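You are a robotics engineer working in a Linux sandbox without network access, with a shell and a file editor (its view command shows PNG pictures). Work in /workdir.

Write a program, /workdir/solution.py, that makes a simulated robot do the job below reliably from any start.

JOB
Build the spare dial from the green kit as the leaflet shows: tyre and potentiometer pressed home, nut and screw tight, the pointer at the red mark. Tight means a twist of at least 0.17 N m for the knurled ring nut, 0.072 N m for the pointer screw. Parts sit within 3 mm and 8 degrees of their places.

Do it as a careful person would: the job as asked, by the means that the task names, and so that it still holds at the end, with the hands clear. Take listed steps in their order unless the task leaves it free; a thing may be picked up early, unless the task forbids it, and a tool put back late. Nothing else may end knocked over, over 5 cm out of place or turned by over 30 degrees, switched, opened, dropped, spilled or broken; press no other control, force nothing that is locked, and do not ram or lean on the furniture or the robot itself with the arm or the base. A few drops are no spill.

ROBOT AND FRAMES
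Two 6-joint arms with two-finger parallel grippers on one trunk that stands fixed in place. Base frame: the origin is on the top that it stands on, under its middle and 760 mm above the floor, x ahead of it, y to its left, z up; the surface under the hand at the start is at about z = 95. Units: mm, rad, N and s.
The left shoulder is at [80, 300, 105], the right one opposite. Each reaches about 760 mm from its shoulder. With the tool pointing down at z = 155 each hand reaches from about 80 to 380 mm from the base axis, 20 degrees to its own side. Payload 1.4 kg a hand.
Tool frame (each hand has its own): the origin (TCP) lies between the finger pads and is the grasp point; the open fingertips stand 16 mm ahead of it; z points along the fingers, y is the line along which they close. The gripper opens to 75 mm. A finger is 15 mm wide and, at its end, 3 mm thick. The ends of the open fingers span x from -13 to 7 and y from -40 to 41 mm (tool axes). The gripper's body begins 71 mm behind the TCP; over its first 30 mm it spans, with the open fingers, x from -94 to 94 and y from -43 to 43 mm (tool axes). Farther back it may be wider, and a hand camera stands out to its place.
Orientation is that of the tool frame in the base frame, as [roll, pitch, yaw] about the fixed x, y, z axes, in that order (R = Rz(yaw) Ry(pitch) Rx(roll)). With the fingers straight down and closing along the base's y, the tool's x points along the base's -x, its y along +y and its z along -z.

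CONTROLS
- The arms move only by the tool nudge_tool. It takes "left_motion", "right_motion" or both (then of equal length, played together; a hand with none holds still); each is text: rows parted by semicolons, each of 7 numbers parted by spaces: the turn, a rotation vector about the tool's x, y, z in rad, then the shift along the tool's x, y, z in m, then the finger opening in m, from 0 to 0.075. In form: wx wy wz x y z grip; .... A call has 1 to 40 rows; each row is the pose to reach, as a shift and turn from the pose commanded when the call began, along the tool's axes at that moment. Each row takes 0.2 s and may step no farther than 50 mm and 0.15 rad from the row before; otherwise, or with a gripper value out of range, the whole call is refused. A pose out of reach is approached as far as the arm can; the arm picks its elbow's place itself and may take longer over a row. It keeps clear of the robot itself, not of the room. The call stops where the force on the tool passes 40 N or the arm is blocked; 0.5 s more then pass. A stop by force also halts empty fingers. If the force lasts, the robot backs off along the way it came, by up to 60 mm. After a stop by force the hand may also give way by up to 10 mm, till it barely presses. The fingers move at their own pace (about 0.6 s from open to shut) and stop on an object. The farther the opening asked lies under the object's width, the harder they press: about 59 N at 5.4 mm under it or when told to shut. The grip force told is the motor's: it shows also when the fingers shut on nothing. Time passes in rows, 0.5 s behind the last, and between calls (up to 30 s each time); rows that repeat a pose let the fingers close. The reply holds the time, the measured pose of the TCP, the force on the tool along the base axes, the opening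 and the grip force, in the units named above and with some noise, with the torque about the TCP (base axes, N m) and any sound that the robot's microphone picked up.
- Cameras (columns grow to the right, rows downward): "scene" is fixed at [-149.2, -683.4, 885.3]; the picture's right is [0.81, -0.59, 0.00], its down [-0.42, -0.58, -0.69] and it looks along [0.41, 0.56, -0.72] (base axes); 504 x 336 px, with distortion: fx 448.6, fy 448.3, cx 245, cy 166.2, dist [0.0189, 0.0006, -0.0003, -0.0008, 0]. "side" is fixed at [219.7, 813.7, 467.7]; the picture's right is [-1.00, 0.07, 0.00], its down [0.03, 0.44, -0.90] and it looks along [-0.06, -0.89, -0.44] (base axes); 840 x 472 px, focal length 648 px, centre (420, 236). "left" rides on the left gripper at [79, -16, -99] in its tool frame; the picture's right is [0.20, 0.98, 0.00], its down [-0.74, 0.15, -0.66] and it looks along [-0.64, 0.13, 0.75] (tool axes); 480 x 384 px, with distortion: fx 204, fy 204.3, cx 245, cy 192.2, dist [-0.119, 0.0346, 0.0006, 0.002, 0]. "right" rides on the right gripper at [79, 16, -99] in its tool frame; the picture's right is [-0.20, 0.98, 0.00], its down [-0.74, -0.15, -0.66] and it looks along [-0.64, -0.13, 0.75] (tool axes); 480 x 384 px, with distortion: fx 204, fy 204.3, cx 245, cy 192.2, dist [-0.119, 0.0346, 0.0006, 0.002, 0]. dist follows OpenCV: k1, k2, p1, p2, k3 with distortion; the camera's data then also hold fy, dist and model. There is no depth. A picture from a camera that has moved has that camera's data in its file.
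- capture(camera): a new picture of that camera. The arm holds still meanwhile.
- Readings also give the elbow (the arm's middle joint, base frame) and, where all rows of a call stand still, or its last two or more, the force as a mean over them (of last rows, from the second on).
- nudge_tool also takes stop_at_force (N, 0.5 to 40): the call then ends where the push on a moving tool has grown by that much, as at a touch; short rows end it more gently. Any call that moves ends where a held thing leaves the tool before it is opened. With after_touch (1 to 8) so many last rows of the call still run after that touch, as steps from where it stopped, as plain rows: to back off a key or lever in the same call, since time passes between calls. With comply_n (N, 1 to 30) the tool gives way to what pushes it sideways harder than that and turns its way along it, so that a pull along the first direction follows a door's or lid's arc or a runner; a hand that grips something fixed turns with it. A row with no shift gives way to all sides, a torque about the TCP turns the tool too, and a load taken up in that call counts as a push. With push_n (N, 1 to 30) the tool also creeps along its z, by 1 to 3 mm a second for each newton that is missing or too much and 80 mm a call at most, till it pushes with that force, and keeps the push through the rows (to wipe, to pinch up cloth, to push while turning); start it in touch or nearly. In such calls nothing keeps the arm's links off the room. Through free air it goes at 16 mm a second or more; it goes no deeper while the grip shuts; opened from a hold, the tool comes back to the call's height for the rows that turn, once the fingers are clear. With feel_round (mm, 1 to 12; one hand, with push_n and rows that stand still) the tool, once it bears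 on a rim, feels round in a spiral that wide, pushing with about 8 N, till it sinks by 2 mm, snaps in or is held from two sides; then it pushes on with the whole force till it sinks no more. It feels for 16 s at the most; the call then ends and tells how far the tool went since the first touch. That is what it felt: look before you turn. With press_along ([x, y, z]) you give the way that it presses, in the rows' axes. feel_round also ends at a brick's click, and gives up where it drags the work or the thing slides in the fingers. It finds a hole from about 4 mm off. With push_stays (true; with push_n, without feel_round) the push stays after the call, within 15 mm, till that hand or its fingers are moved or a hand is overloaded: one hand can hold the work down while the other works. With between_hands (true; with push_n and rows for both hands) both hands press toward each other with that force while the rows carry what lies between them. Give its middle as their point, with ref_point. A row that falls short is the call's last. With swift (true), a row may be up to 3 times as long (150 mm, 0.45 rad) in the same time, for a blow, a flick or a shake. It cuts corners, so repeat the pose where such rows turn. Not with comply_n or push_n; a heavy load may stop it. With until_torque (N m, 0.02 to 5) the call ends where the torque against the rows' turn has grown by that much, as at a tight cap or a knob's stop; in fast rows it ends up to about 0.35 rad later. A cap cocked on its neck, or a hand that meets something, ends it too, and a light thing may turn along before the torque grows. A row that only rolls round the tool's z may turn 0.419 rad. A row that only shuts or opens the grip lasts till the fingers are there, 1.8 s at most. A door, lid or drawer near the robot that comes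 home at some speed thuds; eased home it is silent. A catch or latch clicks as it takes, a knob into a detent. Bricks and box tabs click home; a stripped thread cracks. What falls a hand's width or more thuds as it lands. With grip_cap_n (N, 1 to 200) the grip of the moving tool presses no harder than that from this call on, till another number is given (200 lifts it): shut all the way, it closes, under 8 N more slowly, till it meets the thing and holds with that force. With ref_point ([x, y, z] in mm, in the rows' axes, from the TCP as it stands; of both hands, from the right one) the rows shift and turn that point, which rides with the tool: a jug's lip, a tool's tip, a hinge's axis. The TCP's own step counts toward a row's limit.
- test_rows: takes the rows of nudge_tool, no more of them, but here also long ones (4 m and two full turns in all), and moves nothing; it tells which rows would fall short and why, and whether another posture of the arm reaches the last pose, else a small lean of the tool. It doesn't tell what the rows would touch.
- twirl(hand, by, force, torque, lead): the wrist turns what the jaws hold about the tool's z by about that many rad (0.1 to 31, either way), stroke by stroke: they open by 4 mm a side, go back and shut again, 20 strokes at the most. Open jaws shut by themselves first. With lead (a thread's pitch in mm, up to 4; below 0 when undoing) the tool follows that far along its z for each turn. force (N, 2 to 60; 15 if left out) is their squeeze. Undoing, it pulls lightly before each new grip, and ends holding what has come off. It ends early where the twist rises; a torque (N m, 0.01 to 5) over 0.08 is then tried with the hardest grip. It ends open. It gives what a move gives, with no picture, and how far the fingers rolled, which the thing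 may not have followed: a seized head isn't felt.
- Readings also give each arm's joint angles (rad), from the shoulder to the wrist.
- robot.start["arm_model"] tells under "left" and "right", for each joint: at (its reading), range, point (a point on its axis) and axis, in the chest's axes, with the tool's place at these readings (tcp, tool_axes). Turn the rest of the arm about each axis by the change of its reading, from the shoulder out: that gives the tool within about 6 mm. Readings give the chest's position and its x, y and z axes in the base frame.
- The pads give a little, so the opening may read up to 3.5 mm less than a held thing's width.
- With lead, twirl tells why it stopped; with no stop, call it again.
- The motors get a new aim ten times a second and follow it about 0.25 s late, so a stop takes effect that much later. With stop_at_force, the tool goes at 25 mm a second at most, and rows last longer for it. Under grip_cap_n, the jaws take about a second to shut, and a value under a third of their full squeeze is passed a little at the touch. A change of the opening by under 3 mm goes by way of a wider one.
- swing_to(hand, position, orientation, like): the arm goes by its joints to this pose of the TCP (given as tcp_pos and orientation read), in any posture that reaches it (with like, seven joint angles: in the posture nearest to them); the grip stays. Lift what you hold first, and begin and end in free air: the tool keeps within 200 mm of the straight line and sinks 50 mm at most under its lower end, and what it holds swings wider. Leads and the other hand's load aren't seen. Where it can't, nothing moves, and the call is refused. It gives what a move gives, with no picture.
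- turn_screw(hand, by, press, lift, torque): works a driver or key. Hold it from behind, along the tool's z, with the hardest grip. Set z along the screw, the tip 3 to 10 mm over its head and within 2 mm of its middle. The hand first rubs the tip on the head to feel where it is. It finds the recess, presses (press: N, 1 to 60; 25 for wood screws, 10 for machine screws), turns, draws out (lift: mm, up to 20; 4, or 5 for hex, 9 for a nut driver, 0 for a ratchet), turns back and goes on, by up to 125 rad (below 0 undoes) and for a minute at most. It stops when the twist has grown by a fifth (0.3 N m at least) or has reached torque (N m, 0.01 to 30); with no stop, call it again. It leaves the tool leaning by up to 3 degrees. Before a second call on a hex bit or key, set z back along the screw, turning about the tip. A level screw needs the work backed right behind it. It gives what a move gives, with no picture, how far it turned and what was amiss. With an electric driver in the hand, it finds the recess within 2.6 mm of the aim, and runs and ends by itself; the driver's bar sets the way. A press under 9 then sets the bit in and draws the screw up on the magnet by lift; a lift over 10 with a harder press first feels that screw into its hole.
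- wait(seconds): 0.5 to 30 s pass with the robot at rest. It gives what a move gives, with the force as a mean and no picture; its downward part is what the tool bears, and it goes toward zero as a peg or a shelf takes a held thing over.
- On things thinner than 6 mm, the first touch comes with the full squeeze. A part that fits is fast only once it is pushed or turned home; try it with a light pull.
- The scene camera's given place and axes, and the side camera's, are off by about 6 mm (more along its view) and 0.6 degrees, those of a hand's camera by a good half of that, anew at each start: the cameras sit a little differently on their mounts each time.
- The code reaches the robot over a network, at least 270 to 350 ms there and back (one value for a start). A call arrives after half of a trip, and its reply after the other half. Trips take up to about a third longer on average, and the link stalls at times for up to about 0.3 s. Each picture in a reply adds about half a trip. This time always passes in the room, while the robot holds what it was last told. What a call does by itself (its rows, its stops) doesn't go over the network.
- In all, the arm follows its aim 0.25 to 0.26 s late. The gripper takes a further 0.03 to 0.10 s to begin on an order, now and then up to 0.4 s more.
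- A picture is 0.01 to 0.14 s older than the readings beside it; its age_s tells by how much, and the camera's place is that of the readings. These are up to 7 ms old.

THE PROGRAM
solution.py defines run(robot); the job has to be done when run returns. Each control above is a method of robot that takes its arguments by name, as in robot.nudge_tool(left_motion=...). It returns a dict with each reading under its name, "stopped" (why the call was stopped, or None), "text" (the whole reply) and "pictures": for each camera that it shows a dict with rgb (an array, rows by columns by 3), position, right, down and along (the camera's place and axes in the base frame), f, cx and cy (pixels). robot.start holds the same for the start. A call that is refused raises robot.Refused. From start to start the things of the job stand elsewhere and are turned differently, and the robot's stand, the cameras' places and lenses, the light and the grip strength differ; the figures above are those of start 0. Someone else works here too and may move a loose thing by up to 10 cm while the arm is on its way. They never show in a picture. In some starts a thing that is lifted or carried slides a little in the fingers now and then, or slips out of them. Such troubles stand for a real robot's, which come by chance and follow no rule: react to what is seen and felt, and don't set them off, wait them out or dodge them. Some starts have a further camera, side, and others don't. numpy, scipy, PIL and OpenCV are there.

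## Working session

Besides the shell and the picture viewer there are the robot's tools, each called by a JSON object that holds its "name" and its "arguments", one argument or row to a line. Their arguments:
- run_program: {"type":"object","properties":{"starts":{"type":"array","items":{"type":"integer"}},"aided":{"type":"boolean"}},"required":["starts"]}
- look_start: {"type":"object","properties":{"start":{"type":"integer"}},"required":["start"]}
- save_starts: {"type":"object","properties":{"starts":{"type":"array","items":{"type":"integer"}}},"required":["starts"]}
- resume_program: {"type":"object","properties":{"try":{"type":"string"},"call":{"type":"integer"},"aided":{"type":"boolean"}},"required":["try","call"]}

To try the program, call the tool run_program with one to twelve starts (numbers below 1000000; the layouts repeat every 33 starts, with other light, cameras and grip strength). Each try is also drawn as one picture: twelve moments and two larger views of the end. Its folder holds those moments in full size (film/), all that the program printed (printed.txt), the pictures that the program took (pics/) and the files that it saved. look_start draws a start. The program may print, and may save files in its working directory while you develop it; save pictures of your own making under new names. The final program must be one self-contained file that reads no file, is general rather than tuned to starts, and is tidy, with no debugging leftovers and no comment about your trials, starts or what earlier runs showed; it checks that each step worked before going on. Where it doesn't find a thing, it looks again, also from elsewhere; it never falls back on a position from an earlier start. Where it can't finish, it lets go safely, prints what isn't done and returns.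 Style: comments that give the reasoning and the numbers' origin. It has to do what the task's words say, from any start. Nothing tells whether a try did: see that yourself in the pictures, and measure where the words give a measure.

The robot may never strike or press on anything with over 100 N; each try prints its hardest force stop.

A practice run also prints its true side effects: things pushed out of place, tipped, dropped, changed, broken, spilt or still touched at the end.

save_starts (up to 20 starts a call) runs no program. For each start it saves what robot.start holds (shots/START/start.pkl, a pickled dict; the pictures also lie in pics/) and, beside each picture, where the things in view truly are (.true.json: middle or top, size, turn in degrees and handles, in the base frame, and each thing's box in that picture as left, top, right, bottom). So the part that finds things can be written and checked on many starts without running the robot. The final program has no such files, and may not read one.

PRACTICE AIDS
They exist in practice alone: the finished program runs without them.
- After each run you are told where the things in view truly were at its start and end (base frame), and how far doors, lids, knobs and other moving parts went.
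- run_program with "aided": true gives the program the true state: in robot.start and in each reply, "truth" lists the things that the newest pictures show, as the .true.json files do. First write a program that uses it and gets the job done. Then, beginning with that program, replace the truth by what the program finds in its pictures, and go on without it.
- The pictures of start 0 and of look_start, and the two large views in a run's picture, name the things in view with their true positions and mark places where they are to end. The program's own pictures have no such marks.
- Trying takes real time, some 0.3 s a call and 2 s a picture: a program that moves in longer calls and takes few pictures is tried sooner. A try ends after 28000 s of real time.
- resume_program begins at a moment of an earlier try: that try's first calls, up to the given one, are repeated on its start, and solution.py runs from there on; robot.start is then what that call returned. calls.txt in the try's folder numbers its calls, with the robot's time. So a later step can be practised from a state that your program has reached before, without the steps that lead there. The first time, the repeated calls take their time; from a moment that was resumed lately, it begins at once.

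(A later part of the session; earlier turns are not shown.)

```bash
cd /workdir && cat src/c_arm.py src/d_shapes.py
```

```text
# ---------------------------------------------------------------------------- the arms

JOINTS = [0, 1, 3, 4, 5, 6]     # the readings list a seventh joint, which does not move
OPEN = 75.0
TIP = 16.5                      # the fingertips ahead of the TCP: 16 as told, and the pads' skin
WRIST = (-44.0, 0.0, -165.0)    # where the last two axes meet, in the tool's frame


# A finger's corners in the tool's frame, y counted outward from half the opening; fitted to its
# outline at several openings. The pad is a blade, 15 mm wide at the tip, that widens toward -x.
FINGER = np.array([(7.26, -0.42, 15.46), (7.09, 2.77, 15.46), (7.03, 7.52, -10.9),
                   (6.95, 23.93, -50.0), (8.49, 2.91, -45.0), (-7.26, -0.05, 14.91),
                   (-45.61, 1.79, -30.0), (8.0, 27.0, -62.0), (8.0, 0.0, -62.0), (-80.0, 0.0, -70.0)])


def finger(sign, width):
    return (FINGER + (0, width / 2, 0)) * (1, sign, 1)


def finger_edges(width, eye):
    """The fingers' outlines as seen from eye, with the finger on the left of each piece."""
    pieces = []
    for sign in (-1, 1):
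        corners, facing = finger(sign, width), width / 2 - sign * eye[1]
        rims = [(6, 5), (5, 0)] if facing > 8 else [(4, 0)] if facing < -5 else []
        for a, b in [(1, 2), (2, 3)] + rims:
            pieces.append(line(*corners[[a, b][::-sign]], 3, 3))
    return joined(pieces)


def hide(view, points, T=None, margin=2):
    """Marks the pixels that a convex thing with these corners covers."""
    hull = cv2.convexHull(np.round(view.project(points, T)).astype(np.int32))
    cv2.fillConvexPoly(view.hidden, hull, 1)
    cv2.polylines(view.hidden, [hull], True, 1, 2 * margin + 1)


class Chain:
    """An arm's kinematics in the base frame, as the robot tells them."""

    def __init__(self, start, side):
        model = start['arm_model'][side]
        chest = pose(start['chest position'], np.array(start['chest axes']).T)
        self.zero = np.array(model['at'])[JOINTS]
        self.limits = np.array(model['range'])[JOINTS]
        self.points = apply(chest, np.array(model['point'])[JOINTS])
        axes = np.array(model['axis'])[JOINTS] @ chest[:3, :3].T
        self.axes = axes / norm(axes)[:, None]
        axes = Rotation.from_matrix(np.array(model['tool_axes']).T).as_matrix()
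        self.tool = chest @ pose(model['tcp'], axes)

    def forward(self, q):
        """The tool's pose, and a point on each joint's axis and that axis."""
        R, p, points, axes = np.eye(3), np.zeros(3), np.empty((6, 3)), np.empty((6, 3))
        for i, angle in enumerate(q - self.zero):
            points[i], axes[i] = R @ self.points[i] + p, R @ self.axes[i]
            R = R @ rot(self.axes[i] * angle)
            p = points[i] - R @ self.points[i]
        return pose(p, R) @ self.tool, points, axes

    def inverse(self, T, q):
        """The joint angles for the tool pose T that lie next to q, or None."""
        q = np.array(q, float)
        scale = np.array([1, 1, 1, 200, 200, 200.0])     # weighs a rad like the wrist's length
        for _ in range(25):
            at, points, axes = self.forward(q)
            error = between(at, T) * scale
            if norm(error) < 0.02:
                return q
            J = np.hstack([np.cross(axes, at[:3, 3] - points), axes]).T * scale[:, None]
            step = np.linalg.solve(J.T @ J + 4 * np.eye(6), J.T @ error)
            q += step * min(1, 0.5 / np.abs(step).max())
        return None

    def guess(self, T):
        """Joint angles with the elbow up, and the waist and roll about right for the pose T."""
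        x, y, _ = apply(T, WRIST) - self.points[0]
        bearing = np.arctan2(y, x)
        roll = wrap(bearing - heading_of(T)) * np.sign(self.axes[5] @ self.tool[:3, 2])
        return np.array([bearing * np.sign(self.axes[0, 2]), 0.5, 1.6, 1.2, np.pi / 2, roll])

    def leeway(self, q):
        return np.minimum(q - self.limits[:, 0], self.limits[:, 1] - q).min()


class Hand:
    """One arm. It learns from every picture of the board where its tool truly is.

    A Kalman filter holds what parts the readings from the truth: the kit's place as this arm
    meets it, each joint's offset, the sag of the three joints that carry weight, the camera's
    seat, and a remainder (play in the joints) that fades as the arm moves on."""

    BASE, OFFSET, SAG, SEAT, REST = (slice(0, 6), slice(6, 12), slice(12, 15), slice(15, 21),
                                     slice(21, 27))
    REST_SPREAD = spread(1.0, 0.2)

    def __init__(self, robot, side, kit):
        self.robot, self.side = robot, side
        self.chain = Chain(robot.start, side)
        self.base = inv(kit)
        self.state = np.zeros(27)
        self.cov = np.diag(np.r_[[25, 25, 10], np.array([0.4, 0.4, 3]) * DEG,
                                 np.array([1.5, 2, 2, 3, 2.5, 2]) * DEG,
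                                 np.array([0.5, 0.5, 1]) * DEG,
                                 np.full(3, 3.5), np.full(3, 0.35 * DEG), np.ones(6)] ** 2)
        self.cov[self.REST, self.REST] = self.REST_SPREAD
        self.shoulder = apply(self.base, self.chain.points[0])
        self.held, self.hold = None, None       # the part in the fingers, and its pose in the tool's frame
        self.q, self.seatings, self.sightings, self.heard = None, 0, 0, ''
        self.note(robot.start)
        self.aim = self.read
        self.opening = self.width
        self.lens = inv(self.read) @ View(robot.start['pictures'][side]).T

    # -- where the hand is

    def note(self, reply):
        """Takes in a reply's readings."""
        get = lambda name: reply[f'{self.side}_{name}']
        self.reply, self.width, self.squeeze = reply, get('width'), get('grip_force')
        self.heard += reply.get('heard') or ''
        self.read = pose(get('tcp_pos'), Rotation.from_euler('xyz', get('orientation')).as_matrix())
        coarse = np.array(get('joint angles'))[JOINTS]
        q = self.chain.inverse(self.read, coarse)
        q = coarse if q is None else q
        if self.q is not None:
            kept = np.exp(-np.abs(q - self.q).sum() / 0.8)
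            self.state[self.REST] *= kept
            self.cov[self.REST] *= kept
            self.cov[:, self.REST] *= kept
            self.cov[self.REST, self.REST] += (1 - kept ** 2) * self.REST_SPREAD
        self.q = q

    def true_pose(self, q, state=None):
        """The tool's pose in the kit's frame when the joints read q."""
        x = self.state if state is None else state
        T, points, axes = self.chain.forward(q)
        # The weight's lever about the shoulder, elbow and wrist, less its usual size.
        lever = np.cross(T[:3, 3] - 90 * T[:3, 2] - 40 * T[:3, 0] - points[1:4], -EZ)
        load = ((lever * axes[1:4]).sum(1) - (300, 250, 0)) / 150
        q = q + x[self.OFFSET] + np.r_[0, x[self.SAG] * load, 0, 0]
        T = moved(np.eye(4), x[self.BASE]) @ self.base @ self.chain.forward(q)[0]
        return moved(T, x[self.REST])

    def camera_seat(self, state=None):
        return moved(self.lens, (self.state if state is None else state)[self.SEAT])

    @property
    def tool(self):
        return self.true_pose(self.q)

    @property
    def load(self):
        """The pose of the part that the hand holds."""
        return self.tool @ self.hold

    def bearing(self, p):
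        """The heading from the shoulder to p; with it the wrist's roll is in mid range."""
        return np.arctan2(p[1] - self.shoulder[1], p[0] - self.shoulder[0])

    def reading_for(self, T, q=None):
        """The joint readings near q at which the tool truly has the pose T; None if out of reach."""
        q = self.chain.guess(inv(self.base) @ T) if q is None else q
        for _ in range(5):
            error = inv(self.true_pose(q)) @ T
            if norm(error[:3, 3]) < 0.05 and norm(turn_of(error[:3, :3])) < 3e-4:
                break
            q = self.chain.inverse(self.chain.forward(q)[0] @ error, q)
            if q is None:
                return None
        return q if self.chain.leeway(q) > 0 else None

    def eased(self, T):
        """T, leaning outward about the load or the fingertips if the wrist's pitch would end."""
        tip = apply(T, self.hold[:3, 3] if self.held else TIP * EZ)
        axis = np.cross(level(self.bearing(tip)), EZ)
        for lean in (0, 1, 2, 3.5, 5, 7, 10):
            R = rot(axis * lean * DEG)
            other = pose(tip - R @ tip, R) @ T
            q = self.reading_for(other)
            if q is not None and self.chain.leeway(q) > 0.015:
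                return other
        return T

    def expect(self, model):
        """A pose that model(state) gives, its slopes by the state, and its covariance."""
        T = model(self.state)
        slopes = np.stack([between(T, model(self.state + d)) for d in np.eye(27) * 1e-4], 1) * 1e4
        return T, slopes, slopes @ self.cov @ slopes.T

    def learn(self, model, found, info):
        """Updates the state with a pose that was fitted under the prior from expect(model)."""
        T, slopes, cov = self.expect(model)
        gain = self.cov @ slopes.T @ np.linalg.inv(cov)
        for _ in range(3):
            self.state = self.state + gain @ between(model(self.state), found)
        left = np.linalg.inv(np.linalg.inv(cov) + info)
        self.cov = self.cov - gain @ (cov - left) @ gain.T
        self.cov = (self.cov + self.cov.T) / 2

    def camera(self, state):
        return self.true_pose(self.q, state) @ self.camera_seat(state)

    def find_fingers(self, view):
        """Learns the camera's seat from the outlines of the fingers, which must be empty."""
        T, _, cov = self.expect(self.camera_seat)
        P, D = finger_edges(self.width, self.lens[:3, 3])

        def measure(T, reach):
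            uv, n = across(view, P, D, T)
            offset, strength = find_edges(view, uv, n, reach, lambda a, b: (
                (greenness(b) - greenness(a) > 0.06) | (b.sum(-1) > 1.4 * a.sum(-1))))
            k, uv = strength > 0, uv + offset[:, None] * n
            return lambda T: ((view.project(P[k], T) - uv[k]) * n[k]).sum(1), np.full(k.sum(), 0.5)

        unsure = np.trace(cov[:3, :3]) > 2 ** 2
        found, info, errors = fit_pose(T, cov, measure, (16, 10, 6, 3, 2) if unsure else (3, 2))
        if (np.abs(errors) < 0.5).sum() > 0.6 * len(P):
            self.learn(self.camera_seat, found, info)
            self.seatings += 1

    def hide_gripper(self, view):
        seat, margin = self.camera_seat(), 2 if self.seatings else 12
        for sign in (-1, 1):
            corners = finger(sign, self.width)
            hide(view, corners[[0, 1, 2, 4, 5, 6]], seat, margin)
            hide(view, corners[[2, 3, 4, 6, 7, 8, 9]], seat, margin)
        hide(view, [(x, y, z) for x in (-94, -5) for y in (-62, 62) for z in (-62, -130)], seat, margin)

    def locate(self, view):
        """Finds the camera's pose from the board in its picture; tells whether that worked."""
        T, _, cov = self.expect(self.camera)
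        found, count = None, 0
        if np.trace(cov[:3, :3]) < 8 ** 2:
            found, info, count = fit_board(view, T, cov, (6, 3, 2))
        if count < 60:
            # Far from sure: begin also where the green as a whole puts the board.
            view.T = T
            kit = find_board([view], 150)
            for start in [T] + ([] if kit is None else [inv(kit) @ T]):
                wide = fit_board(view, T, cov, (22, 15, 10, 6, 3, 2), start)
                if wide[2] > count + 10:
                    found, info, count = wide
        error = np.zeros(6) if found is None else between(T, found)
        view.located = count >= 40 and error @ np.linalg.solve(cov, error) < 100
        if view.located:
            self.learn(self.camera, found, info)
            self.sightings += 1
        view.T, view.tool = self.camera(self.state), self.tool
        return view.located

    def doubt(self):
        """The board lies loose on the bench, and may have been pushed."""
        self.cov[self.BASE, self.BASE] += spread((12, 12, 1), (0.1, 0.1, 2))

    def look(self):
        view = View(self.robot.capture(camera=self.side)['pictures'][self.side])
        if self.seatings < 4 and self.held is None and self.width > 30:
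            self.find_fingers(view)
        self.hide_gripper(view)
        if self.held:
            view.T = self.camera_seat()
            self.hold = see_hold(view, self.held, self.hold)
            hide(view, apply(self.hold, self.held.hull))
        self.locate(view)
        return view

    # -- moving

    def send(self, aims, openings=None, **options):
        """Plays poses given in the readings' terms, a row each. Tells whether the call was stopped."""
        openings = [self.opening] * len(aims) if openings is None else openings
        rows = []
        for T, opening in zip(aims, openings):
            step = inv(self.aim) @ T
            numbers = np.r_[turn_of(step[:3, :3]), step[:3, 3] / 1000, np.clip(opening, 0, OPEN) / 1000]
            rows.append(' '.join(f'{v:.6f}' for v in numbers))
        try:
            reply = self.robot.nudge_tool(**{f'{self.side}_motion': '; '.join(rows)}, **options)
        except self.robot.Refused as refusal:
            raise Trouble(f'a move was refused: {refusal}') from refusal
        self.note(reply)
        self.aim, self.opening = aims[-1], openings[-1]
        if reply['stopped'] or 'out of reach' in reply['text']:
            self.aim = self.read        # the robot has changed its command to about this
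        self.check_load()
        return bool(reply['stopped'])

    def check_load(self):
        """Fingers that have shut far under the width of their load have lost it."""
        if self.held and self.width < 0.6 * self.held.width:
            part, self.held = self.held, None
            part.last = upright((*self.load[:2, 3], BOARD_TOP))
            raise Trouble(f'the {part.name} has slipped out of the fingers')

    def trim(self):
        """Takes most of the lag after a free move as lasting; the rest is the friction's chance."""
        self.aim = moved(self.aim, 0.6 * between(self.aim, self.read))

    def go(self, T, speed=30.0, **options):
        """Straight to the true pose T, by speed mm a row. Tells whether the call was stopped."""
        q = self.reading_for(T, self.q)
        if q is None:
            raise Trouble(f'the {self.side} hand cannot reach a place')
        way = between(self.aim, self.chain.forward(q)[0])
        count = min(40, int(max(norm(way[:3]) / speed, norm(way[3:]) / 0.13)) + 1)
        stopped = self.send([moved(self.aim, way * k / count) for k in range(1, count + 1)], **options)
        if 'stop_at_force' not in options:      # a lag from touching something is not to last
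            self.trim()
        return stopped

    def settle(self, T, within=0.8, tries=4, point=(0, 0, 14)):
        """Goes to T until the given point of the tool is within so many mm of its place."""
        T = self.eased(T)
        for _ in range(tries):
            error = apply(self.tool, point) - apply(T, point)
            if norm(error * (1, 1, 0.7)) < within and norm(between(self.tool, T)[3:]) < max(within, 1) * DEG:
                break
            self.go(T, speed=12)

    def grip(self, opening, **options):
        self.send([self.aim], [opening], **options)

    def back_off(self, way):
        """Straight along the vector way, for as much of it as the arm's range allows."""
        for share in (1, 0.85, 0.7, 0.4):
            T = self.eased(shifted(self.tool, share * way))
            if self.reading_for(T, self.q) is not None:
                self.settle(T, 3)
                break
        if (self.tool[:3, 3] - T[:3, 3]) @ way < -8 * norm(way):
            raise Trouble(f'the {self.side} hand does not come free')

    def circle(self):
        """From a touch, slides the load round in a widening spiral so that it can drop into a hole.

        The arm gives 1 mm for 0.7 N. Pressed on by just 2 N the load follows about 2.5 mm behind
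        the aim, so this covers 2 mm round, in turns as far apart as the parts have play."""
        down = self.read[:3, :3] @ -self.tool[2, :3]
        a, b = np.linalg.svd(down[None])[2][1:]
        turns = np.arange(36) * 2 * np.pi / 9
        radii = np.linspace(1.5, 4.5, len(turns))
        ways = [r * (np.cos(t) * a + np.sin(t) * b) for r, t in zip(radii, turns)] + [0, 0]
        self.send([shifted(self.aim, way + 3 * down) for way in ways])


# ---------------------------------------------------------------------------- shapes

class Solid:
    """An upright prism. marked names its edges that show: b(ottom rim), t(op rim), s(ides)."""

    def __init__(self, z0, z1, colour, marked):
        self.z0, self.z1, self.colour, self.marked = z0, z1, colour, marked

    @property
    def rims(self):
        return [z for z, key in ((self.z0, 'b'), (self.z1, 't')) if key in self.marked]

    def raised(self, height):
        other = copy.copy(self)
        other.z0, other.z1 = self.z0 + height, self.z1 + height
        return other

    def stretch(self, eye, rays):
        """From and to which multiples of the rays they run between the solid's two heights."""
        t = (np.array([[self.z0], [self.z1]]) - eye[2]) / (rays[:, 2] + 1e-12)
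        return t.min(0), t.max(0)


class Round(Solid):
    """A cylinder, or a ring where bore is given."""

    def __init__(self, radius, z0, z1, colour=None, marked='bts', bore=0.0, at=(0, 0)):
        super().__init__(z0, z1, colour, marked)
        self.radius, self.bore, self.at = radius, bore, np.array(at, float)
        angles = np.arange(12) * np.pi / 6
        self.outline = self.at + radius * np.c_[np.cos(angles), np.sin(angles)]

    def sideways(self, xy):
        r = norm(xy - self.at)
        return np.maximum(r - self.radius, self.bore - r) if self.bore else r - self.radius

    def entry(self, eye, rays):
        """The multiple of each ray at which it first meets the solid; infinite for a miss."""
        o, d = eye[:2] - self.at, rays[:, :2]
        a, b = (d * d).sum(1) + 1e-12, d @ o

        def within(radius):
            root = b * b - a * (o @ o - radius ** 2)
            half = np.where(root > 0, np.sqrt(np.abs(root)), -np.inf)
            return (-b - half) / a, (-b + half) / a

        (t0, t1), (r0, r1), (b0, b1) = self.stretch(eye, rays), within(self.radius), within(self.bore)
        t = np.maximum(t0, r0)
        t = np.where((t > b0) & (t < b1), b1, t)
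        return np.where(t < np.minimum(t1, r1), t, np.inf)

    def edges(self, eye, step):
        pieces = []
        for radius in (self.radius, self.bore)[:1 + (self.bore > 0)]:
            angles = np.linspace(0, 2 * np.pi, max(12, int(6 * radius / step)), endpoint=False)
            out = np.c_[np.cos(angles), np.sin(angles), 0 * angles]
            pieces += [((*self.at, z) + radius * out, np.cross(EZ, out)) for z in self.rims]
        x, y = eye[:2] - self.at
        if 's' in self.marked and self.z1 - self.z0 > 3 and np.hypot(x, y) > 1.5 * self.radius:
            for a in np.arctan2(y, x) + np.array([-1, 1]) * np.arccos(self.radius / np.hypot(x, y)):
                p = self.at + self.radius * np.array([np.cos(a), np.sin(a)])
                pieces.append(line((*p, self.z0), (*p, self.z1), 1.5 * step))
        return pieces


class Block(Solid):
    """A prism over a convex outline, given anticlockwise."""

    def __init__(self, outline, z0, z1, colour=None, marked='bts'):
        super().__init__(z0, z1, colour, marked)
        self.outline = np.array(outline, float)
        sides = np.roll(self.outline, -1, 0) - self.outline
        self.normals = np.c_[sides[:, 1], -sides[:, 0]] / norm(sides)[:, None]
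        self.levels = (self.outline * self.normals).sum(1)

    def sideways(self, xy):
        return (xy @ self.normals.T - self.levels).max(-1)

    def entry(self, eye, rays):
        rate = rays[:, :2] @ self.normals.T + 1e-12
        t, (t0, t1) = (self.levels - self.normals @ eye[:2]) / rate, self.stretch(eye, rays)
        t0 = np.maximum(t0, np.where(rate < 0, t, -np.inf).max(1))
        return np.where(t0 < np.minimum(t1, np.where(rate > 0, t, np.inf).min(1)), t0, np.inf)

    def edges(self, eye, step):
        pieces = [line((*a, z), (*b, z), step) for z in self.rims
                  for a, b in zip(self.outline, np.roll(self.outline, -1, 0)) if norm(a - b) > 2.2]
        if 's' in self.marked and self.z1 - self.z0 > 4:
            pieces += [line((*p, self.z0), (*p, self.z1), 1.5 * step) for p in self.outline]
        return pieces


def box(x0, x1, y0, y1, *rest):
    return Block([(x0, y0), (x1, y0), (x1, y1), (x0, y1)], *rest)


def square(half, *rest):
    return box(-half, half, -half, half, *rest)


def handle(half, *rest):
    """A cross-section of the driver's handle: a rounded square, turned as it stands in its holder."""
    way = level((np.arange(20) + 0.5) * np.pi / 10)
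    radius = half * (np.abs(way[:, :2] / (1, 0.913)) ** 2.7).sum(1) ** (-1 / 2.7)
    return Block((way * radius[:, None] @ rot(EZ * 11.7 * DEG).T)[:, :2], *rest)


def distance(solids, P):
    """How far the points P lie outside the nearest of these solids; below 0 inside."""
    nearest = np.full(P.shape[:-1], 1e3)
    for solid in solids:
        a = solid.sideways(P[..., :2])
        b = np.maximum(solid.z0 - P[..., 2], P[..., 2] - solid.z1)
        outside = np.hypot(np.maximum(a, 0), np.maximum(b, 0))
        nearest = np.minimum(nearest, outside + np.minimum(np.maximum(a, b), 0))
    return nearest


SQUARE = (0, 90, 180, 270)
BITE = 4        # mm from the fingertips back to the middle of the pads' contact


@dataclass(eq=False)
class Part:
    """A thing of the kit. Its frame has the origin under its axis and, once it is mounted, lies
    like the kit's: keys toward +x, red mark and pointer toward +y."""

    name: str
    solids: list
    tips: float = 0         # the fingertips' height over its underside when it is held
    width: float = 0        # what the opening reads then
    opening: float = 0      # the opening to come in with
    entry: float = 0        # the height of its underside where it first meets the dial ...
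    home: float = 0         # ... and where it is home
    press: float = 0        # the force in N that makes it snap home; 0 if it just slides on
    flats: tuple = ()       # the headings, in degrees, at which the pads meet flat sides
    keyed: bool = False     # it fits only when turned like the foot
    stand: tuple = None     # where the kit keeps it, if that is on a post or in a holder
    sunk: float = 0         # how deep it stands in that holder
    waist: float = 0        # where along its axis it is taken when it lies, if not as it stands
    proof: float = 0.55     # the match, up to 1, that it reaches in a picture and other things don't
    T: np.ndarray = None    # its pose as last seen; None while it is lost or in a hand
    views: tuple = ()       # the pictures that show it at that pose
    last: np.ndarray = None     # while it is lost: its pose before
    first: np.ndarray = None    # the pose from which it was first taken

    @property
    def hull(self):
        return np.array([(*p, z) for s in self.solids for z in (s.z0, s.z1) for p in s.outline])

    @property
    def grasp_point(self):
        return np.array([0, 0, self.tips + BITE])

    @property
    def clear(self):
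        """How far back from the grasp the fingers are well clear of it."""
        return max(35, self.hull[:, 2].max() - self.tips + 8)

    def kept_at(self, T):
        return bool(self.stand) and norm(T[:2, 3] - self.stand[:2]) < 5 and tilt_of(T) < 20 * DEG

    def lose(self):
        self.T, self.views, self.last = None, (), self.last if self.T is None else self.T

    def coloured(self, colour):
        return [solid for solid in self.solids if solid.colour == colour]


def kit_parts():
    """The parts in the leaflet's order. Their measures come from fitting these shapes to
    hand-camera pictures; holes that only show as dark patches are drawn as such."""
    return [
        Part('tyre', [Round(28.8, 1.6, 16.5, 'dark', 'bs', 19.8), Round(28, 16.5, 18, 'dark', 't', 19.8)],
             tips=3, width=56.3, opening=75, entry=36, home=18, press=18),
        Part('potentiometer',
             [Round(15.9, 0.8, 22.3, None, 'b'), Round(16, 22.3, 29, 'blue', 'b'),
              Round(16, 29, 29.7, None, 't'), Round(5.8, 29.7, 45, 'yellow', 'bs'),
              square(4.15, 45, 59.2, None, 'ts'),
              square(2.2, 58.9, 59.22, 'dark', 't'), box(15, 22, -9.5, 9.5, 21, 22.5, 'red', 't')],
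             tips=46.5, width=8.1, opening=28, entry=36, home=18, press=18, flats=SQUARE, keyed=True,
             proof=0.42),
        Part('scale', [Round(29.2, -0.3, 4, 'white', 'bt', 6.4), box(-1, 1, 21, 26.4, 3.9, 4.02, 'red', 't')],
             tips=-3, width=56, opening=72, entry=77, home=48, keyed=True, stand=(68, 118, 24)),
        Part('washer', [Round(11.75, 0, 2, None, 't', 6.2)],
             tips=-1.5, width=22.2, opening=36, entry=77, home=52, stand=(-30, -100, 24), proof=0.5),
        Part('nut', [Round(12.3, 0.1, 9.2, 'yellow', 'bts', 6.35)],
             tips=2, width=23.6, opening=38, entry=77, home=61.6),
        Part('pointer', [square(9.65, 0.2, 15.1, 'yellow'), square(2.7, 14.9, 15.12, 'dark', 't'),
                         Block([(-3.5, 9), (3.5, 9), (1.2, 34.5), (-1.2, 34.5)], 0.1, 3.4, 'yellow')],
             tips=5.5, width=18.4, opening=36, entry=77, home=65.4, flats=SQUARE, keyed=True),
        Part('screw', [Round(2, 0, 9.8, None, 's'), Round(4.35, 9.8, 13.4, 'dark', 'bt')],
             tips=10.3, width=7.7, opening=20, entry=80.5, home=75, stand=(-30, -212, 20), sunk=10,
             waist=11.6, proof=0.3),
        Part('screwdriver',
             [Round(2.6, 5, 12, 'dark', 'bs'), Round(3, 12, 45.1, None, 's'), Round(1, 0, 5, None, ''),
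              handle(13.2, 45.1, 55.5, 'green', 'b'), handle(13.25, 55.5, 63, 'dark', 'b'),
              handle(15, 63, 74, 'dark', ''), handle(17.2, 74, 87.5, 'dark', ''),
              handle(17.35, 87.5, 91, 'green', 'b'), handle(12, 91, 96, 'green', '')],
             tips=42, width=28.3, opening=48, entry=89, home=81, flats=(11.7, 191.7),
             stand=(65.2, 208.4, 12), sunk=38, waist=55, proof=0.45)]


FOOT = [box(-40, 40, -45, 45, 12, 18, None, 't'), Round(19.7, 18, 36, None, 't', 16.4)]
# What stands on the board, likewise measured: the nest, the posts of scale, washer and screw, the
# nut's peg and the driver's holder.
FITTINGS = [box(-49, 49, -54, 54, 0, 17), Round(12, 0, 24, at=(68, 118)),
            Round(8, 0, 24, at=(-30, -100)), Round(5, 24, 28, at=(-30, -100)),
            Round(7.5, 0, 30, at=(-30, -212)), Round(5, 0, 18, at=(-30, -156)),
            Round(13, 0, 50, at=(65.2, 208.4))]


def floor_under(P):
    """The height of the bench, the board or the foot's plate under these points."""
    xy = np.asarray(P, float)[..., :2]
    return np.maximum(*(solid.z1 * (solid.sideways(xy) < 0) for solid in (box(*BOARD, 0, BOARD_TOP), FOOT[0])))
```

```bash
cd /workdir && cat src/e_see.py src/f_cell.py
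```

```text
# ---------------------------------------------------------------------------- seeing the parts

COLOURS = ['yellow', 'blue', 'red', 'green', 'dark', 'white']
# The board as the backdrop of the parts, set a little low so that it never hides their lower rims.
BACKDROP = Part('board', [box(*BOARD, 0, BOARD_TOP - 3, 'green')] + FITTINGS[1:], T=np.eye(4))
FAR = 420       # mm from the camera; beyond, a nut has too few pixels to be told from a pointer


def tints(c):
    """How much of each of the COLOURS a pixel has, so scaled that a step of 1 is beyond doubt."""
    R, G, B = np.moveaxis(c, -1, 0)
    total = R + G + B + 15
    light = np.log(total)
    return np.stack([(R + G - 2 * B) / total / 0.1, (B - G) / total / 0.05, (R - G) / total / 0.04,
                     (G - R) / total / 0.05, -light / 0.2, light / 0.08], -1)


def colour_cast(view):
    """The tints of grey in this picture: nearly all that is not green in it is grey."""
    c = view.img[::6, ::6].reshape(-1, 3)
    return np.median(tints(c[greenness(c) <= np.percentile(greenness(c), 40)]), 0)


def first_hits(eye, P, part, T, others):
    """For rays from eye through P, in the frame of the part at T: at which multiple of its length
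    each first meets a solid, and that solid's colour as a row of flags."""
    scene = [(solid, np.eye(4)) for solid in part.solids]
    for other in others:
        A = inv(other.T) @ T
        scene += [(solid, A) for solid in other.solids]
    hits = np.array([s.entry(apply(A, eye), (P - eye) @ A[:3, :3].T) for s, A in scene])
    hits[hits < 0] = np.inf
    palette = np.array([[solid.colour == c for c in COLOURS] for solid, _ in scene], float)
    return hits.min(0), palette[hits.argmin(0)] * np.isfinite(hits.min(0))[:, None]


class Outline:
    """The edges of a part at the pose T that a view shows, with the colours due on their sides."""

    def __init__(self, view, part, T, others=()):
        eye = apply(inv(T), view.T[:3, 3])
        px = norm(eye) / view.f[0]                      # the size of a pixel there, in mm
        P, D = joined([piece for solid in part.solids for piece in solid.edges(eye, 2.5 * px)])
        side = np.cross(P - eye, D)
        side *= 0.7 * px / (norm(side)[:, None] + 1e-9)
        first, colours = first_hits(eye, np.vstack([P, P - side, P + side]), part, T, others)
        _, before, behind = colours.reshape(3, len(P), -1)
        uv, n = across(view, apply(T, P), D @ T[:3, :3].T)
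        clear = first[:len(P)] > 1 - 0.4 / norm(eye)    # nothing lies before the edge
        k = clear & view.shows(uv - n) & view.shows(uv + n)
        self.view, self.P, self.D, self.due = view, P[k], D[k], (before - behind)[k]
        self.due /= np.maximum(np.abs(self.due).sum(1, keepdims=True), 1)
        self.coloured = self.due.any(1)
        self.in_sight = k.sum() / max(clear.sum(), 0.3 * len(P))

    def pixels(self, T):
        return across(self.view, apply(T, self.P), self.D @ T[:3, :3].T)

    def agrees(self, before, behind):
        """For colours of shape (edge points, any, 3): whether they step as they should."""
        step = ((tints(before) - tints(behind)) * self.due[:, None]).sum(-1)
        return ~self.coloured[:, None] | (step > 1)

    def marks(self, T, reach):
        """Edge points, and the pixels and normals of the edges found next to them."""
        uv, n = self.pixels(T)
        offset, strength = find_edges(self.view, uv, n, reach, self.agrees)
        uv = uv + offset[:, None] * n
        k = (strength > 0) & self.view.shows(uv)
        return self.P[k], uv[k], n[k]

    def scores(self, T, shifts):
        """How well the picture bears the outline out when that is shifted by so many px: 0 to 1."""
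        uv, n = self.pixels(T)
        before, behind = (self.view.colours((uv + 1.3 * s * n)[:, None] + shifts) for s in (-1, 1))
        strength = norm(before - behind) / (norm(before + behind) / 2 + 25)
        weight = np.where(self.coloured, 1, 0.4)
        return weight @ (np.minimum(strength / 0.15, 1) * self.agrees(before, behind)) / weight.sum()


def fit_part(views, part, T, cov, others=(), reaches=(3, 2), start=None):
    """The part's pose from its edges and a prior, and the share of its edges that were found."""
    outlines = []

    def measure(T, reach):
        outlines[:] = [o for o in (Outline(v, part, T, others) for v in views) if len(o.P)]
        marks = [(o.view, *o.marks(T, reach)) for o in outlines]

        def errors(T):
            return np.concatenate([[]] + [((view.project(apply(T, P)) - uv) * n).sum(1)
                                          for view, P, uv, n in marks])
        return errors, 0.9

    T, _, errors = fit_pose(T, cov, measure, reaches, start)
    return T, (np.abs(errors) < 0.8).sum() / max(sum(len(o.P) for o in outlines), 20)


def slide_search(view, part, guesses, span, others=()):
    """The guesses, each slid level by up to span mm to where it fits best; the best first."""
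    found = []
    for T in guesses:
        outline = Outline(view, part, T, others)
        if outline.in_sight > 0.4 and len(outline.P) > 10:
            middle = apply(T, outline.P.mean(0))
            step = 1.4 * norm(middle - view.T[:3, 3]) / view.f[0]
            r = np.arange(-(span // step), span // step + 1) * step
            ways = np.array([(x, y, 0) for x in r for y in r if np.hypot(x, y) <= span])
            scores = outline.scores(T, view.project(middle + ways) - view.project(middle))
            found.append((scores.max(), shifted(T, ways[scores.argmax()])))
    return [T for _, T in sorted(found, key=lambda f: -f[0])]


def likeness(view, part, T, others=()):
    """How well the part's colours lie where the pose T has them, and not round it: up to 1."""
    eye, hull = apply(inv(T), view.T[:3, 3]), part.hull
    middle = (hull.min(0) + hull.max(0)) / 2
    axes = view.T[:3, :2].T @ T[:3, :3]                 # the picture's, in the part's frame
    ray = (middle - eye) / norm(middle - eye)
    axes = np.linalg.qr((axes - np.outer(axes @ ray, ray)).T)[0].T
    extent = (hull - middle) @ axes.T
    grid = np.meshgrid(*np.linspace(extent.min(0) - 6, extent.max(0) + 6, 40).T)
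    P = middle + np.reshape(grid, (2, -1)).T @ axes
    uv = view.project(apply(T, P))
    k = view.shows(uv, 0)
    if k.sum() < 300:
        return 0.0
    due = first_hits(eye, P[k], part, T, others)[1]
    found = tints(view.colours(uv[k][None])[0]) - colour_cast(view)
    found[:, :2] = np.clip(found[:, :2] - 0.8, 0, 1.5)  # yellow and blue are there or not
    own = [i for i in (0, 1) if part.coloured(COLOURS[i])]
    own = own or [i for i in (3, 4, 5) if (i == 3 or part.coloured(COLOURS[i])) and due[:, i].std() > 0.1]
    fits = [np.mean((due[:, i] - due[:, i].mean()) * found[:, i])
            / (due[:, i].std() * found[:, i].std() + 1e-3) for i in own]
    return max(np.mean(fits or 0.6), 0)


def turned_by_red(views, part, T, others=()):
    """T turned about the part's axis to where its red mark or copper tab shows, and whether it was
    seen. Where the mark is hidden, it counts that it shows nowhere else."""
    mark = part.coloured('red')[0]
    P = np.array([(*p, mark.z1) for p in mark.outline])
    P = np.vstack([(2 * P + P.mean(0)) / 3, (P + np.roll(P, 1, 0) + P.mean(0)) / 3])
    turns = np.arange(0, 360, 2) * DEG
    P = np.vstack([P @ rot(EZ * turn).T for turn in turns])
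    plain = Part(part.name, [solid for solid in part.solids if solid is not mark])
    votes = np.full(len(turns), 1e-3)
    for view in views:
        uv = view.project(apply(T, P))
        seen = view.shows(uv) & (first_hits(apply(inv(T), view.T[:3, 3]), P, plain, T, others)[0] > 1)
        if seen.any():
            c = tints(view.colours(uv[None])[0])
            red = np.minimum(c[:, 2], c[:, 2] + 1 - 0.6 * c[:, 0])      # brass is not red
            red = red - max(np.percentile(red[seen], 70), colour_cast(view)[2])
            votes += (seen * np.clip(red - 0.4, -0.2, 2)).reshape(len(turns), -1).mean(1)
    peak = np.maximum(votes - 0.6 * votes.max(), 0) * (np.cos(turns - turns[votes.argmax()]) > 0.7)
    best = np.angle(peak @ np.exp(1j * turns) + 1e-9 * np.exp(1j * turns[votes.argmax()]))
    return T @ upright((0, 0, 0), best), votes.max()


def stands(T):
    return tilt_of(T) < 6 * DEG


def rested(part, T):
    """T raised or lowered until the part rests on the bench or the board."""
    rims = [np.linspace((*a, z), (*b, z), 5) for solid in part.solids for z in (solid.z0, solid.z1)
            for a, b in zip(solid.outline, np.roll(solid.outline, 1, 0))]
    P = apply(T, np.vstack(rims + [(0, 0, 0)]))
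    return shifted(T, EZ * (floor_under(P) - P[:, 2]).max())


def postures(part, fallen):
    """The ways in which a part may lie: upright, or else propped on an edge or on its side."""
    yaws = np.arange(0, 360, 20)
    if not fallen:
        return [rot(EZ * yaw * DEG) for yaw in (yaws if part.flats else [0])]
    leans = {'pointer': [(tilt, roll) for tilt in (20, 40) for roll in range(0, 360, 45)]
             + [(90, 0), (90, 90), (90, 270), (180, 0)],
             'potentiometer': [(90, 45), (90, 135)], 'screw': [(77, 0)], 'screwdriver': [(85, 11.7)],
             }.get(part.name, [(15, 0)])
    return [rot(EZ * yaw * DEG) @ rot(EX * tilt * DEG) @ rot(EZ * roll * DEG)
            for yaw in yaws for tilt, roll in leans]


def odd_spots(view, part, others):
    """Pixels where something stands out from bench or board that no known thing explains."""
    known = copy.copy(view)
    known.hidden = view.hidden.copy()
    for other in others:
        for solid in other.solids[other is BACKDROP:]:
            hide(known, apply(other.T, Part('', [solid]).hull), margin=1)
    cell = 2.0
    grid = np.stack(np.broadcast_arrays(np.arange(-230, 160, cell)[:, None],
                                        np.arange(-400, 380, cell), BOARD_TOP), -1)
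    uv = view.project(grid)
    c = view.colours(uv)
    odd = tints(c) - tints(cv2.medianBlur(c.astype(np.uint8), 51).astype(np.float32))
    odd = np.clip((odd[..., 0] if part.coloured('yellow') else norm(odd[..., 3:5])) - 0.8, 0, 3)
    odd = cv2.GaussianBlur((odd * known.shows(uv)).astype(np.float32), (0, 0),
                           part.solids[0].outline[:, 0].max() / 1.5 / cell)
    peaks = np.argwhere((odd == cv2.dilate(odd, np.ones((13, 13)))) & (odd > 0.15))
    peaks = [(i, j) for i, j in peaks if norm(grid[i, j] - view.T[:3, 3]) < FAR]
    return [uv[p] for p in sorted(peaks, key=lambda p: -odd[p])[:5]]


def refit(views, part, T, others, slack=4):
    """Fits a loose part from near T. Returns how well the newest view bears it out, up to 1, and
    the pose. One that stands is kept level and placed by the newest picture alone, so that the
    hand meets it as its own camera sees it."""
    if stands(T):
        cov = spread((slack, slack, 0.2), (0.1, 0.1, 15 if part.flats else 0.1))
        T, share = fit_part(views[-1:], part, upright(T[:3, 3], yaw_of(T)), cov, others)
    else:
        T, share = fit_part(views, part, T, spread(3, 8), others, (4, 3, 2))
    return np.sqrt(share * likeness(views[-1], part, T, others)), T


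def borne_out(views, part, T, others):
    """How well all these views bear out the pose T. The whole part from nearby counts the most,
    and a glimpse of its corner, which many poses match, is not enough."""
    weights = [Outline(view, part, T, others).in_sight ** 2
               * min(1, 250 / norm(view.T[:3, 3] - T[:3, 3])) ** 3 for view in views]
    total = sum(w * refit([view], part, T, others, 2)[0] for w, view in zip(weights, views) if w > 0.01)
    return total / (sum(weights) + 0.03)


def search(view, part, others, fallen):
    """The best match of a part anywhere on the bench in this view, given as by refit."""
    middle = part.hull.mean(0)
    best = (0, None)
    for uv in odd_spots(view, part, others):
        guesses = []
        for R in postures(part, fallen):
            T = pose(view.on_plane(uv, BOARD_TOP), R)
            for _ in range(2):
                at = apply(rested(part, T), middle)
                T = shifted(T, (view.on_plane(uv, at[2]) - at) * (1, 1, 0))
            guesses.append(rested(part, T))
        span = 8 + 0.3 * np.ptp(part.hull[:, 0])
        guesses = slide_search(view, part, guesses, span, others)[:24]
        for T in sorted(guesses, key=lambda T: -likeness(view, part, T, others))[:5 if fallen else 2]:
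            for _ in range(2):
                quality, T = refit([view], part, rested(part, T), others)
            if quality > best[0] and abs(rested(part, T)[2, 3] - T[2, 3]) < 4:
                best = (quality, T)
    return best


def pivoting(hold, point, axis, degrees):
    """The covariance of a pose that may turn by so much about an axis through one of its points."""
    way = np.r_[np.cross(axis, hold[:3, 3] - apply(hold, point)), axis]
    return np.outer(way, way) * (degrees * DEG) ** 2


def see_hold(view, part, hold):
    """The pose of a held part in the tool's frame, which is the view's.

    A part slides down by its weight or pivots between the pads. The fit is good to 1 mm and so is
    the pose known from gripping, so only a clear change counts. Washer and screw show too little.
    The driver rocks on the bulge of its handle, and stands out far enough for a fit to 0.3 mm."""
    if part.name in ('washer', 'screw'):
        return hold
    driver = part.name == 'screwdriver'
    middle = (0, 0, 78) if driver else part.grasp_point
    cov = spread((0.15, 0.15, 3), 0.2) + pivoting(hold, middle, EY, 4)
    if driver:
        cov += spread((1.5, 0.3, 0), (0, 0, 3)) + pivoting(hold, middle, EX, 2)
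    fits = [fit_part([view], part, hold, cov, (), (6, 4, 3, 2)[1 - driver:], shifted(hold, z * EZ))
            for z in (0, 4, 8)]
    T, share = max(fits, key=lambda fit: fit[1] + 0.08 * (fit is fits[0]))
    slide, turn = (apply(T, middle) - apply(hold, middle))[2], norm(between(hold, T)[3:])
    if share < 0.45 or not driver and slide < 2.2 and turn < 3.5 * DEG:
        return hold
    return T if driver else shifted(T, -min(slide, 0) * EZ)


# ---------------------------------------------------------------------------- room to move

# What stands round the board, in the kit's frame; triangulated from hand-camera pictures.
FLOOR = [box(-400, 600, -900, 325, -50, 0), box(*BOARD, 0, BOARD_TOP)]
FURNITURE = [box(-12, 330, -1100, -299, 78, 96), Round(18, 0, 80, at=(12, -325)),   # shelf, its leg
             box(5, 330, -1100, -400, 96, 125),                     # switch and wiring on the shelf
             box(130, 240, -370, -295, 96, 215),                    # battery
             box(200, 700, 400, 900, -200, 260)]                    # cabinet
FURNITURE += [box(130 + 0.78 * z, 400, -145, 275, z, z + 20) for z in range(0, 300, 20)]   # leaflet
SHELF = Part('shelf', FURNITURE[:2], T=np.eye(4))
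RED_LEAD = np.vstack([line(a, b, 10, 0)[0] for a, b in (
    ((23, -400, 105), (28, -292, 98)), ((28, -292, 98), (64, -271, 89)),
    ((64, -271, 89), (112, -251, 107)), ((112, -251, 107), (140, -258, 160)),
    ((140, -258, 160), (150, -300, 205)))])

# The hand as balls (x, y, z, radius): one finger, with y from half the opening, and the rest.
FINGER_BALLS = np.array([(x, y, z, r) for xs, y, z, r in (
    ((5, 0, -5), 1.4, 14, 1.8), ((5, -2, -10), 2, 8, 2.6), ((4, -6, -16), 2.8, 0, 3.4),
    ((3, -10, -24), 3.8, -11, 4.6), ((0, -18, -37), 8, -30, 9), ((-4, -30, -58), 12, -52, 13))
    for x in xs])
BODY_BALLS = np.array([(x, y, -86, 20) for x in (-75, -45, -15) for y in (-34, 0, 34)]
                      + [(30, 0, -112, 20), (-44, 0, -130, 36), (*WRIST, 48)])


def balls_of(hand, q, opening, load=True):
    """The arm at the readings q as balls in the kit's frame: the hand's, then the links'."""
    T = hand.true_pose(q)
    read, points, axes = hand.chain.forward(q)
    fingers = [(FINGER_BALLS + (0, opening / 2, 0, 0)) * (1, sign, 1, 1) for sign in (-1, 1)]
    own = np.vstack(fingers + [BODY_BALLS, (*hand.lens[:3, 3], 22)])
    own[:, :3] = apply(T, own[:, :3])
    if hand.held and load:
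        P = apply(T @ hand.hold, hand.held.hull)
        own = np.vstack([own, np.c_[P, np.zeros(len(P))]])
    links = np.vstack([np.linspace(points[0] - (0, 0, 30), points[1], 2),      # base
                       np.linspace(points[1], points[2], 7)[1:],               # upper arm
                       np.linspace(points[2], points[3], 7)[1:], points[4]])   # forearm, wrist motor
    links = np.vstack([apply(hand.base, links[:8]), apply(T @ inv(read), links[8:])])
    return own, np.c_[links, np.full(len(links), 42.0)]


def gap(a, b):
    """The least distance between two sets of balls."""
    return (norm(a[:, None, :3] - b[:, :3]) - a[:, 3:] - b[:, 3]).min()


class Cell:
    """Both arms and what they must keep clear of."""

    def __init__(self, robot, kit):
        self.robot = robot
        self.hands = [Hand(robot, side, kit) for side in ('left', 'right')]
        self.parts = kit_parts()            # those not yet mounted, and the driver
        self.dial = Part('dial', list(FOOT), T=np.eye(4))
        self.mast = [Round(50, 0, 700, at=inv(kit)[:2, 3])]     # the robot's own camera mast
        for part in self.parts:
            part.T = part.stand and upright(part.stand)

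    def other(self, hand):
        return self.hands[hand is self.hands[0]]

    def things(self, *but):
        return [part for part in self.parts + [self.dial] if part.T is not None and part not in but]

    def clearance(self, P, but=()):
        """How far the points P are from the kit's fittings and parts. A lost one may still be there."""
        places = [(part, part.last if part.T is None else part.T) for part in self.parts + [self.dial]]
        return np.min([distance(FITTINGS, P)] + [distance(part.solids, apply(inv(T), P))
                                                 for part, T in places if T is not None and part not in but], 0)

    def room(self, hand, qs, opening, but=(), alone=False):
        """For each of the readings qs: the gaps to small things, to the bench and to the rest.

        alone leaves out the hand's load, and all of the other arm but its base."""
        arms = [balls_of(hand, q, opening, not alone) for q in qs]
        balls = np.array([np.vstack([own, links[8:]]) for own, links in arms])
        P, radius = balls[..., :3], balls[..., 3]
        large = np.minimum(distance(FURNITURE + self.mast, P),
                           norm(P[..., None, :] - RED_LEAD).min(-1) - 4)
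        large = (large - radius).min(1)
        other = self.other(hand)
        others = np.vstack(balls_of(other, other.q, other.width))
        for i, (own, links) in enumerate(arms):
            large[i] = min(large[i], gap(own, links[:6]),
                           gap(balls[i], others[-15:-13] if alone else others) - 15)
        floor = distance(FLOOR, P) - radius - 8 * (radius > 10)     # only the fingers may come close
        return np.c_[(self.clearance(P, but) - radius).min(1), floor.min(1), large]

    def rate(self, hand, T, way, opening, but=()):
        """How well the hand can come to the pose T from way (a vector) off: 0 for not at all, to 1."""
        q = hand.reading_for(T)
        off = None if q is None else hand.reading_for(hand.eased(shifted(T, way)), q)
        if off is None:
            return 0.0
        small, floor, large = self.room(hand, [q, (q + off) / 2, off], opening, but, True).min(0)
        leeway = min(hand.chain.leeway(q), hand.chain.leeway(off) + 0.05)
        # Full marks from 8 mm to small things, 24 mm to furniture and 0.25 rad to the joints' ends.
        return np.clip([(small - 0.5) / 7.5, (large - 6) / 18, (leeway - 0.03) / 0.22, 99 * floor],
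                       0, 1).prod()

    def route(self, hand, goal, opening, wanted):
        """Joint readings to pass through on the way to goal with the wanted room; or None."""
        ends = self.room(hand, [hand.q, goal], opening)

        def free(a, b):
            qs = joint_steps(hand, a, b, 12)
            tips = np.array([hand.true_pose(q)[:3, 3] for q in [hand.q, goal] + qs])
            # Next to its ends the way may be as tight as they are.
            near = ends - 2 + 0.15 * norm(tips[2:, None] - tips[:2])[..., None]
            return (self.room(hand, qs, opening) >= np.minimum(wanted, near.min(1))).all()

        if free(hand.q, goal):
            return [goal]
        leave, come = ([q for q in self.exits(hand, end) if free(end, q)] for end in (hand.q, goal))
        length = lambda *way: np.abs(np.diff([hand.q, *way, goal], axis=0)).max(1).sum()
        for a, b in sorted(((a, b) for a in leave for b in come), key=lambda ab: length(*ab))[:60]:
            if free(a, b):
                return [a, b, goal]
        # Else by way of a place on the robot's side of the board, where the air is free.
        detours = [hand.reading_for(pointing_down((x, y, z), heading_of(hand.true_pose(q)), pitch * DEG))
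                   for q in ((hand.q + goal) / 2, goal) for z, pitch in ((130, 0), (180, 20))
                   for x in (-30, -100) for y in range(-420, 421, 70)]
        for via in sorted((q for q in detours if q is not None), key=length)[:40]:
            a = next((a for a in leave if free(a, via)), None)
            b = next((b for b in come if a is not None and free(via, b)), None)
            if b is not None:
                return [a, via, b, goal]
        return None

    def exits(self, hand, q):
        """Readings over the pose of q, behind it, and toward the dial, where nothing hangs over."""
        T = hand.true_pose(q)
        out, ways = level(hand.bearing(T[:3, 3])), []
        # The wrist's range ends at a height of 160 mm unless the tool leans outward.
        for z, back, lean in ((75, 0, 0), (105, 0, 0), (135, 0, 0), (135, 50, 0), (165, 10, 15),
                              (195, 30, 25)):
            if z > T[2, 3] + 10:
                ways.append(np.r_[(z - T[2, 3]) * EZ - back * out, np.cross(out, EZ) * lean * DEG])
        inward = -level(np.arctan2(T[1, 3], T[0, 3]))
        if norm(T[:2, 3]) > 180 or T[2, 2] > -np.cos(15 * DEG):
            ways += [np.r_[way, 0, 0, 0] for way in (-50 * T[:3, 2], 50 * inward, 70 * inward + 30 * EZ,
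                                                     50 * (EZ - out), 50 * (EZ - T[:3, 2]))]
        found = [hand.reading_for(moved(T, way), q) for way in ways]
        return [q] + [other for other in found if other is not None]

    def travel(self, hand, T, opening=OPEN):
        """Takes the hand to the true pose T round all obstacles, and empty fingers to opening."""
        goal = hand.reading_for(hand.eased(T))
        if goal is None:
            raise Trouble(f'the {hand.side} hand cannot reach a place')
        opening = hand.opening if hand.held else opening
        width = hand.width if hand.held else max(hand.width, opening)
        # A finger's breadth of room if it can be had, else what the arm needs at the least.
        way = self.route(hand, goal, width, (14, 14, 18)) or self.route(hand, goal, width, (6, 8, 10))
        if way is None:
            raise Trouble(f'the {hand.side} hand finds no free way')
        aims, at = [], hand.q
        for q in way:
            if q is not at:
                aims += [hand.chain.forward(s)[0] for s in joint_steps(hand, at, q, 38)]
                aims.append(aims[-1])       # lest the arm, which trails, cut the corner
                at = q
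        aims.pop()
        # The fingers change late, when nothing that they have let go of is between them any more.
        openings = [hand.opening] * (len(aims) - 4) + [opening] * min(4, len(aims))
        for k in range(0, len(aims), 40):
            if hand.send(aims[k:k + 40], openings[k:k + 40]):
                raise Trouble(f'the {hand.side} hand was stopped on its way')
        hand.trim()

    def park(self, hand):
        """Takes the hand out to its own side, where it is in nobody's way or light."""
        side = 1 if hand.side == 'left' else -1
        T = pointing_down(hand.shoulder * (1, 1, 0) + (140, side * 170, 150), side * 50 * DEG)
        if norm(hand.tool[:3, 3] - T[:3, 3]) > 40:
            self.travel(hand, T)

    def make_way(self, hand):
        """Parks the other hand, so that this one has the board to itself."""
        self.park(self.other(hand))


def joint_steps(hand, a, b, step):
    """Readings from a to b, so close that the tool goes about step mm, or 0.125 rad, at most."""
    poses = [hand.chain.forward(q)[0] for q in np.linspace(a, b, 5)]
    ways = np.array([between(A, B) for A, B in zip(poses, poses[1:])])
    count = int(4 * max(norm(ways[:, :3]).max() / step, norm(ways[:, 3:]).max() / 0.125)) + 1
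    return list(np.linspace(a, b, count + 1)[1:])
```

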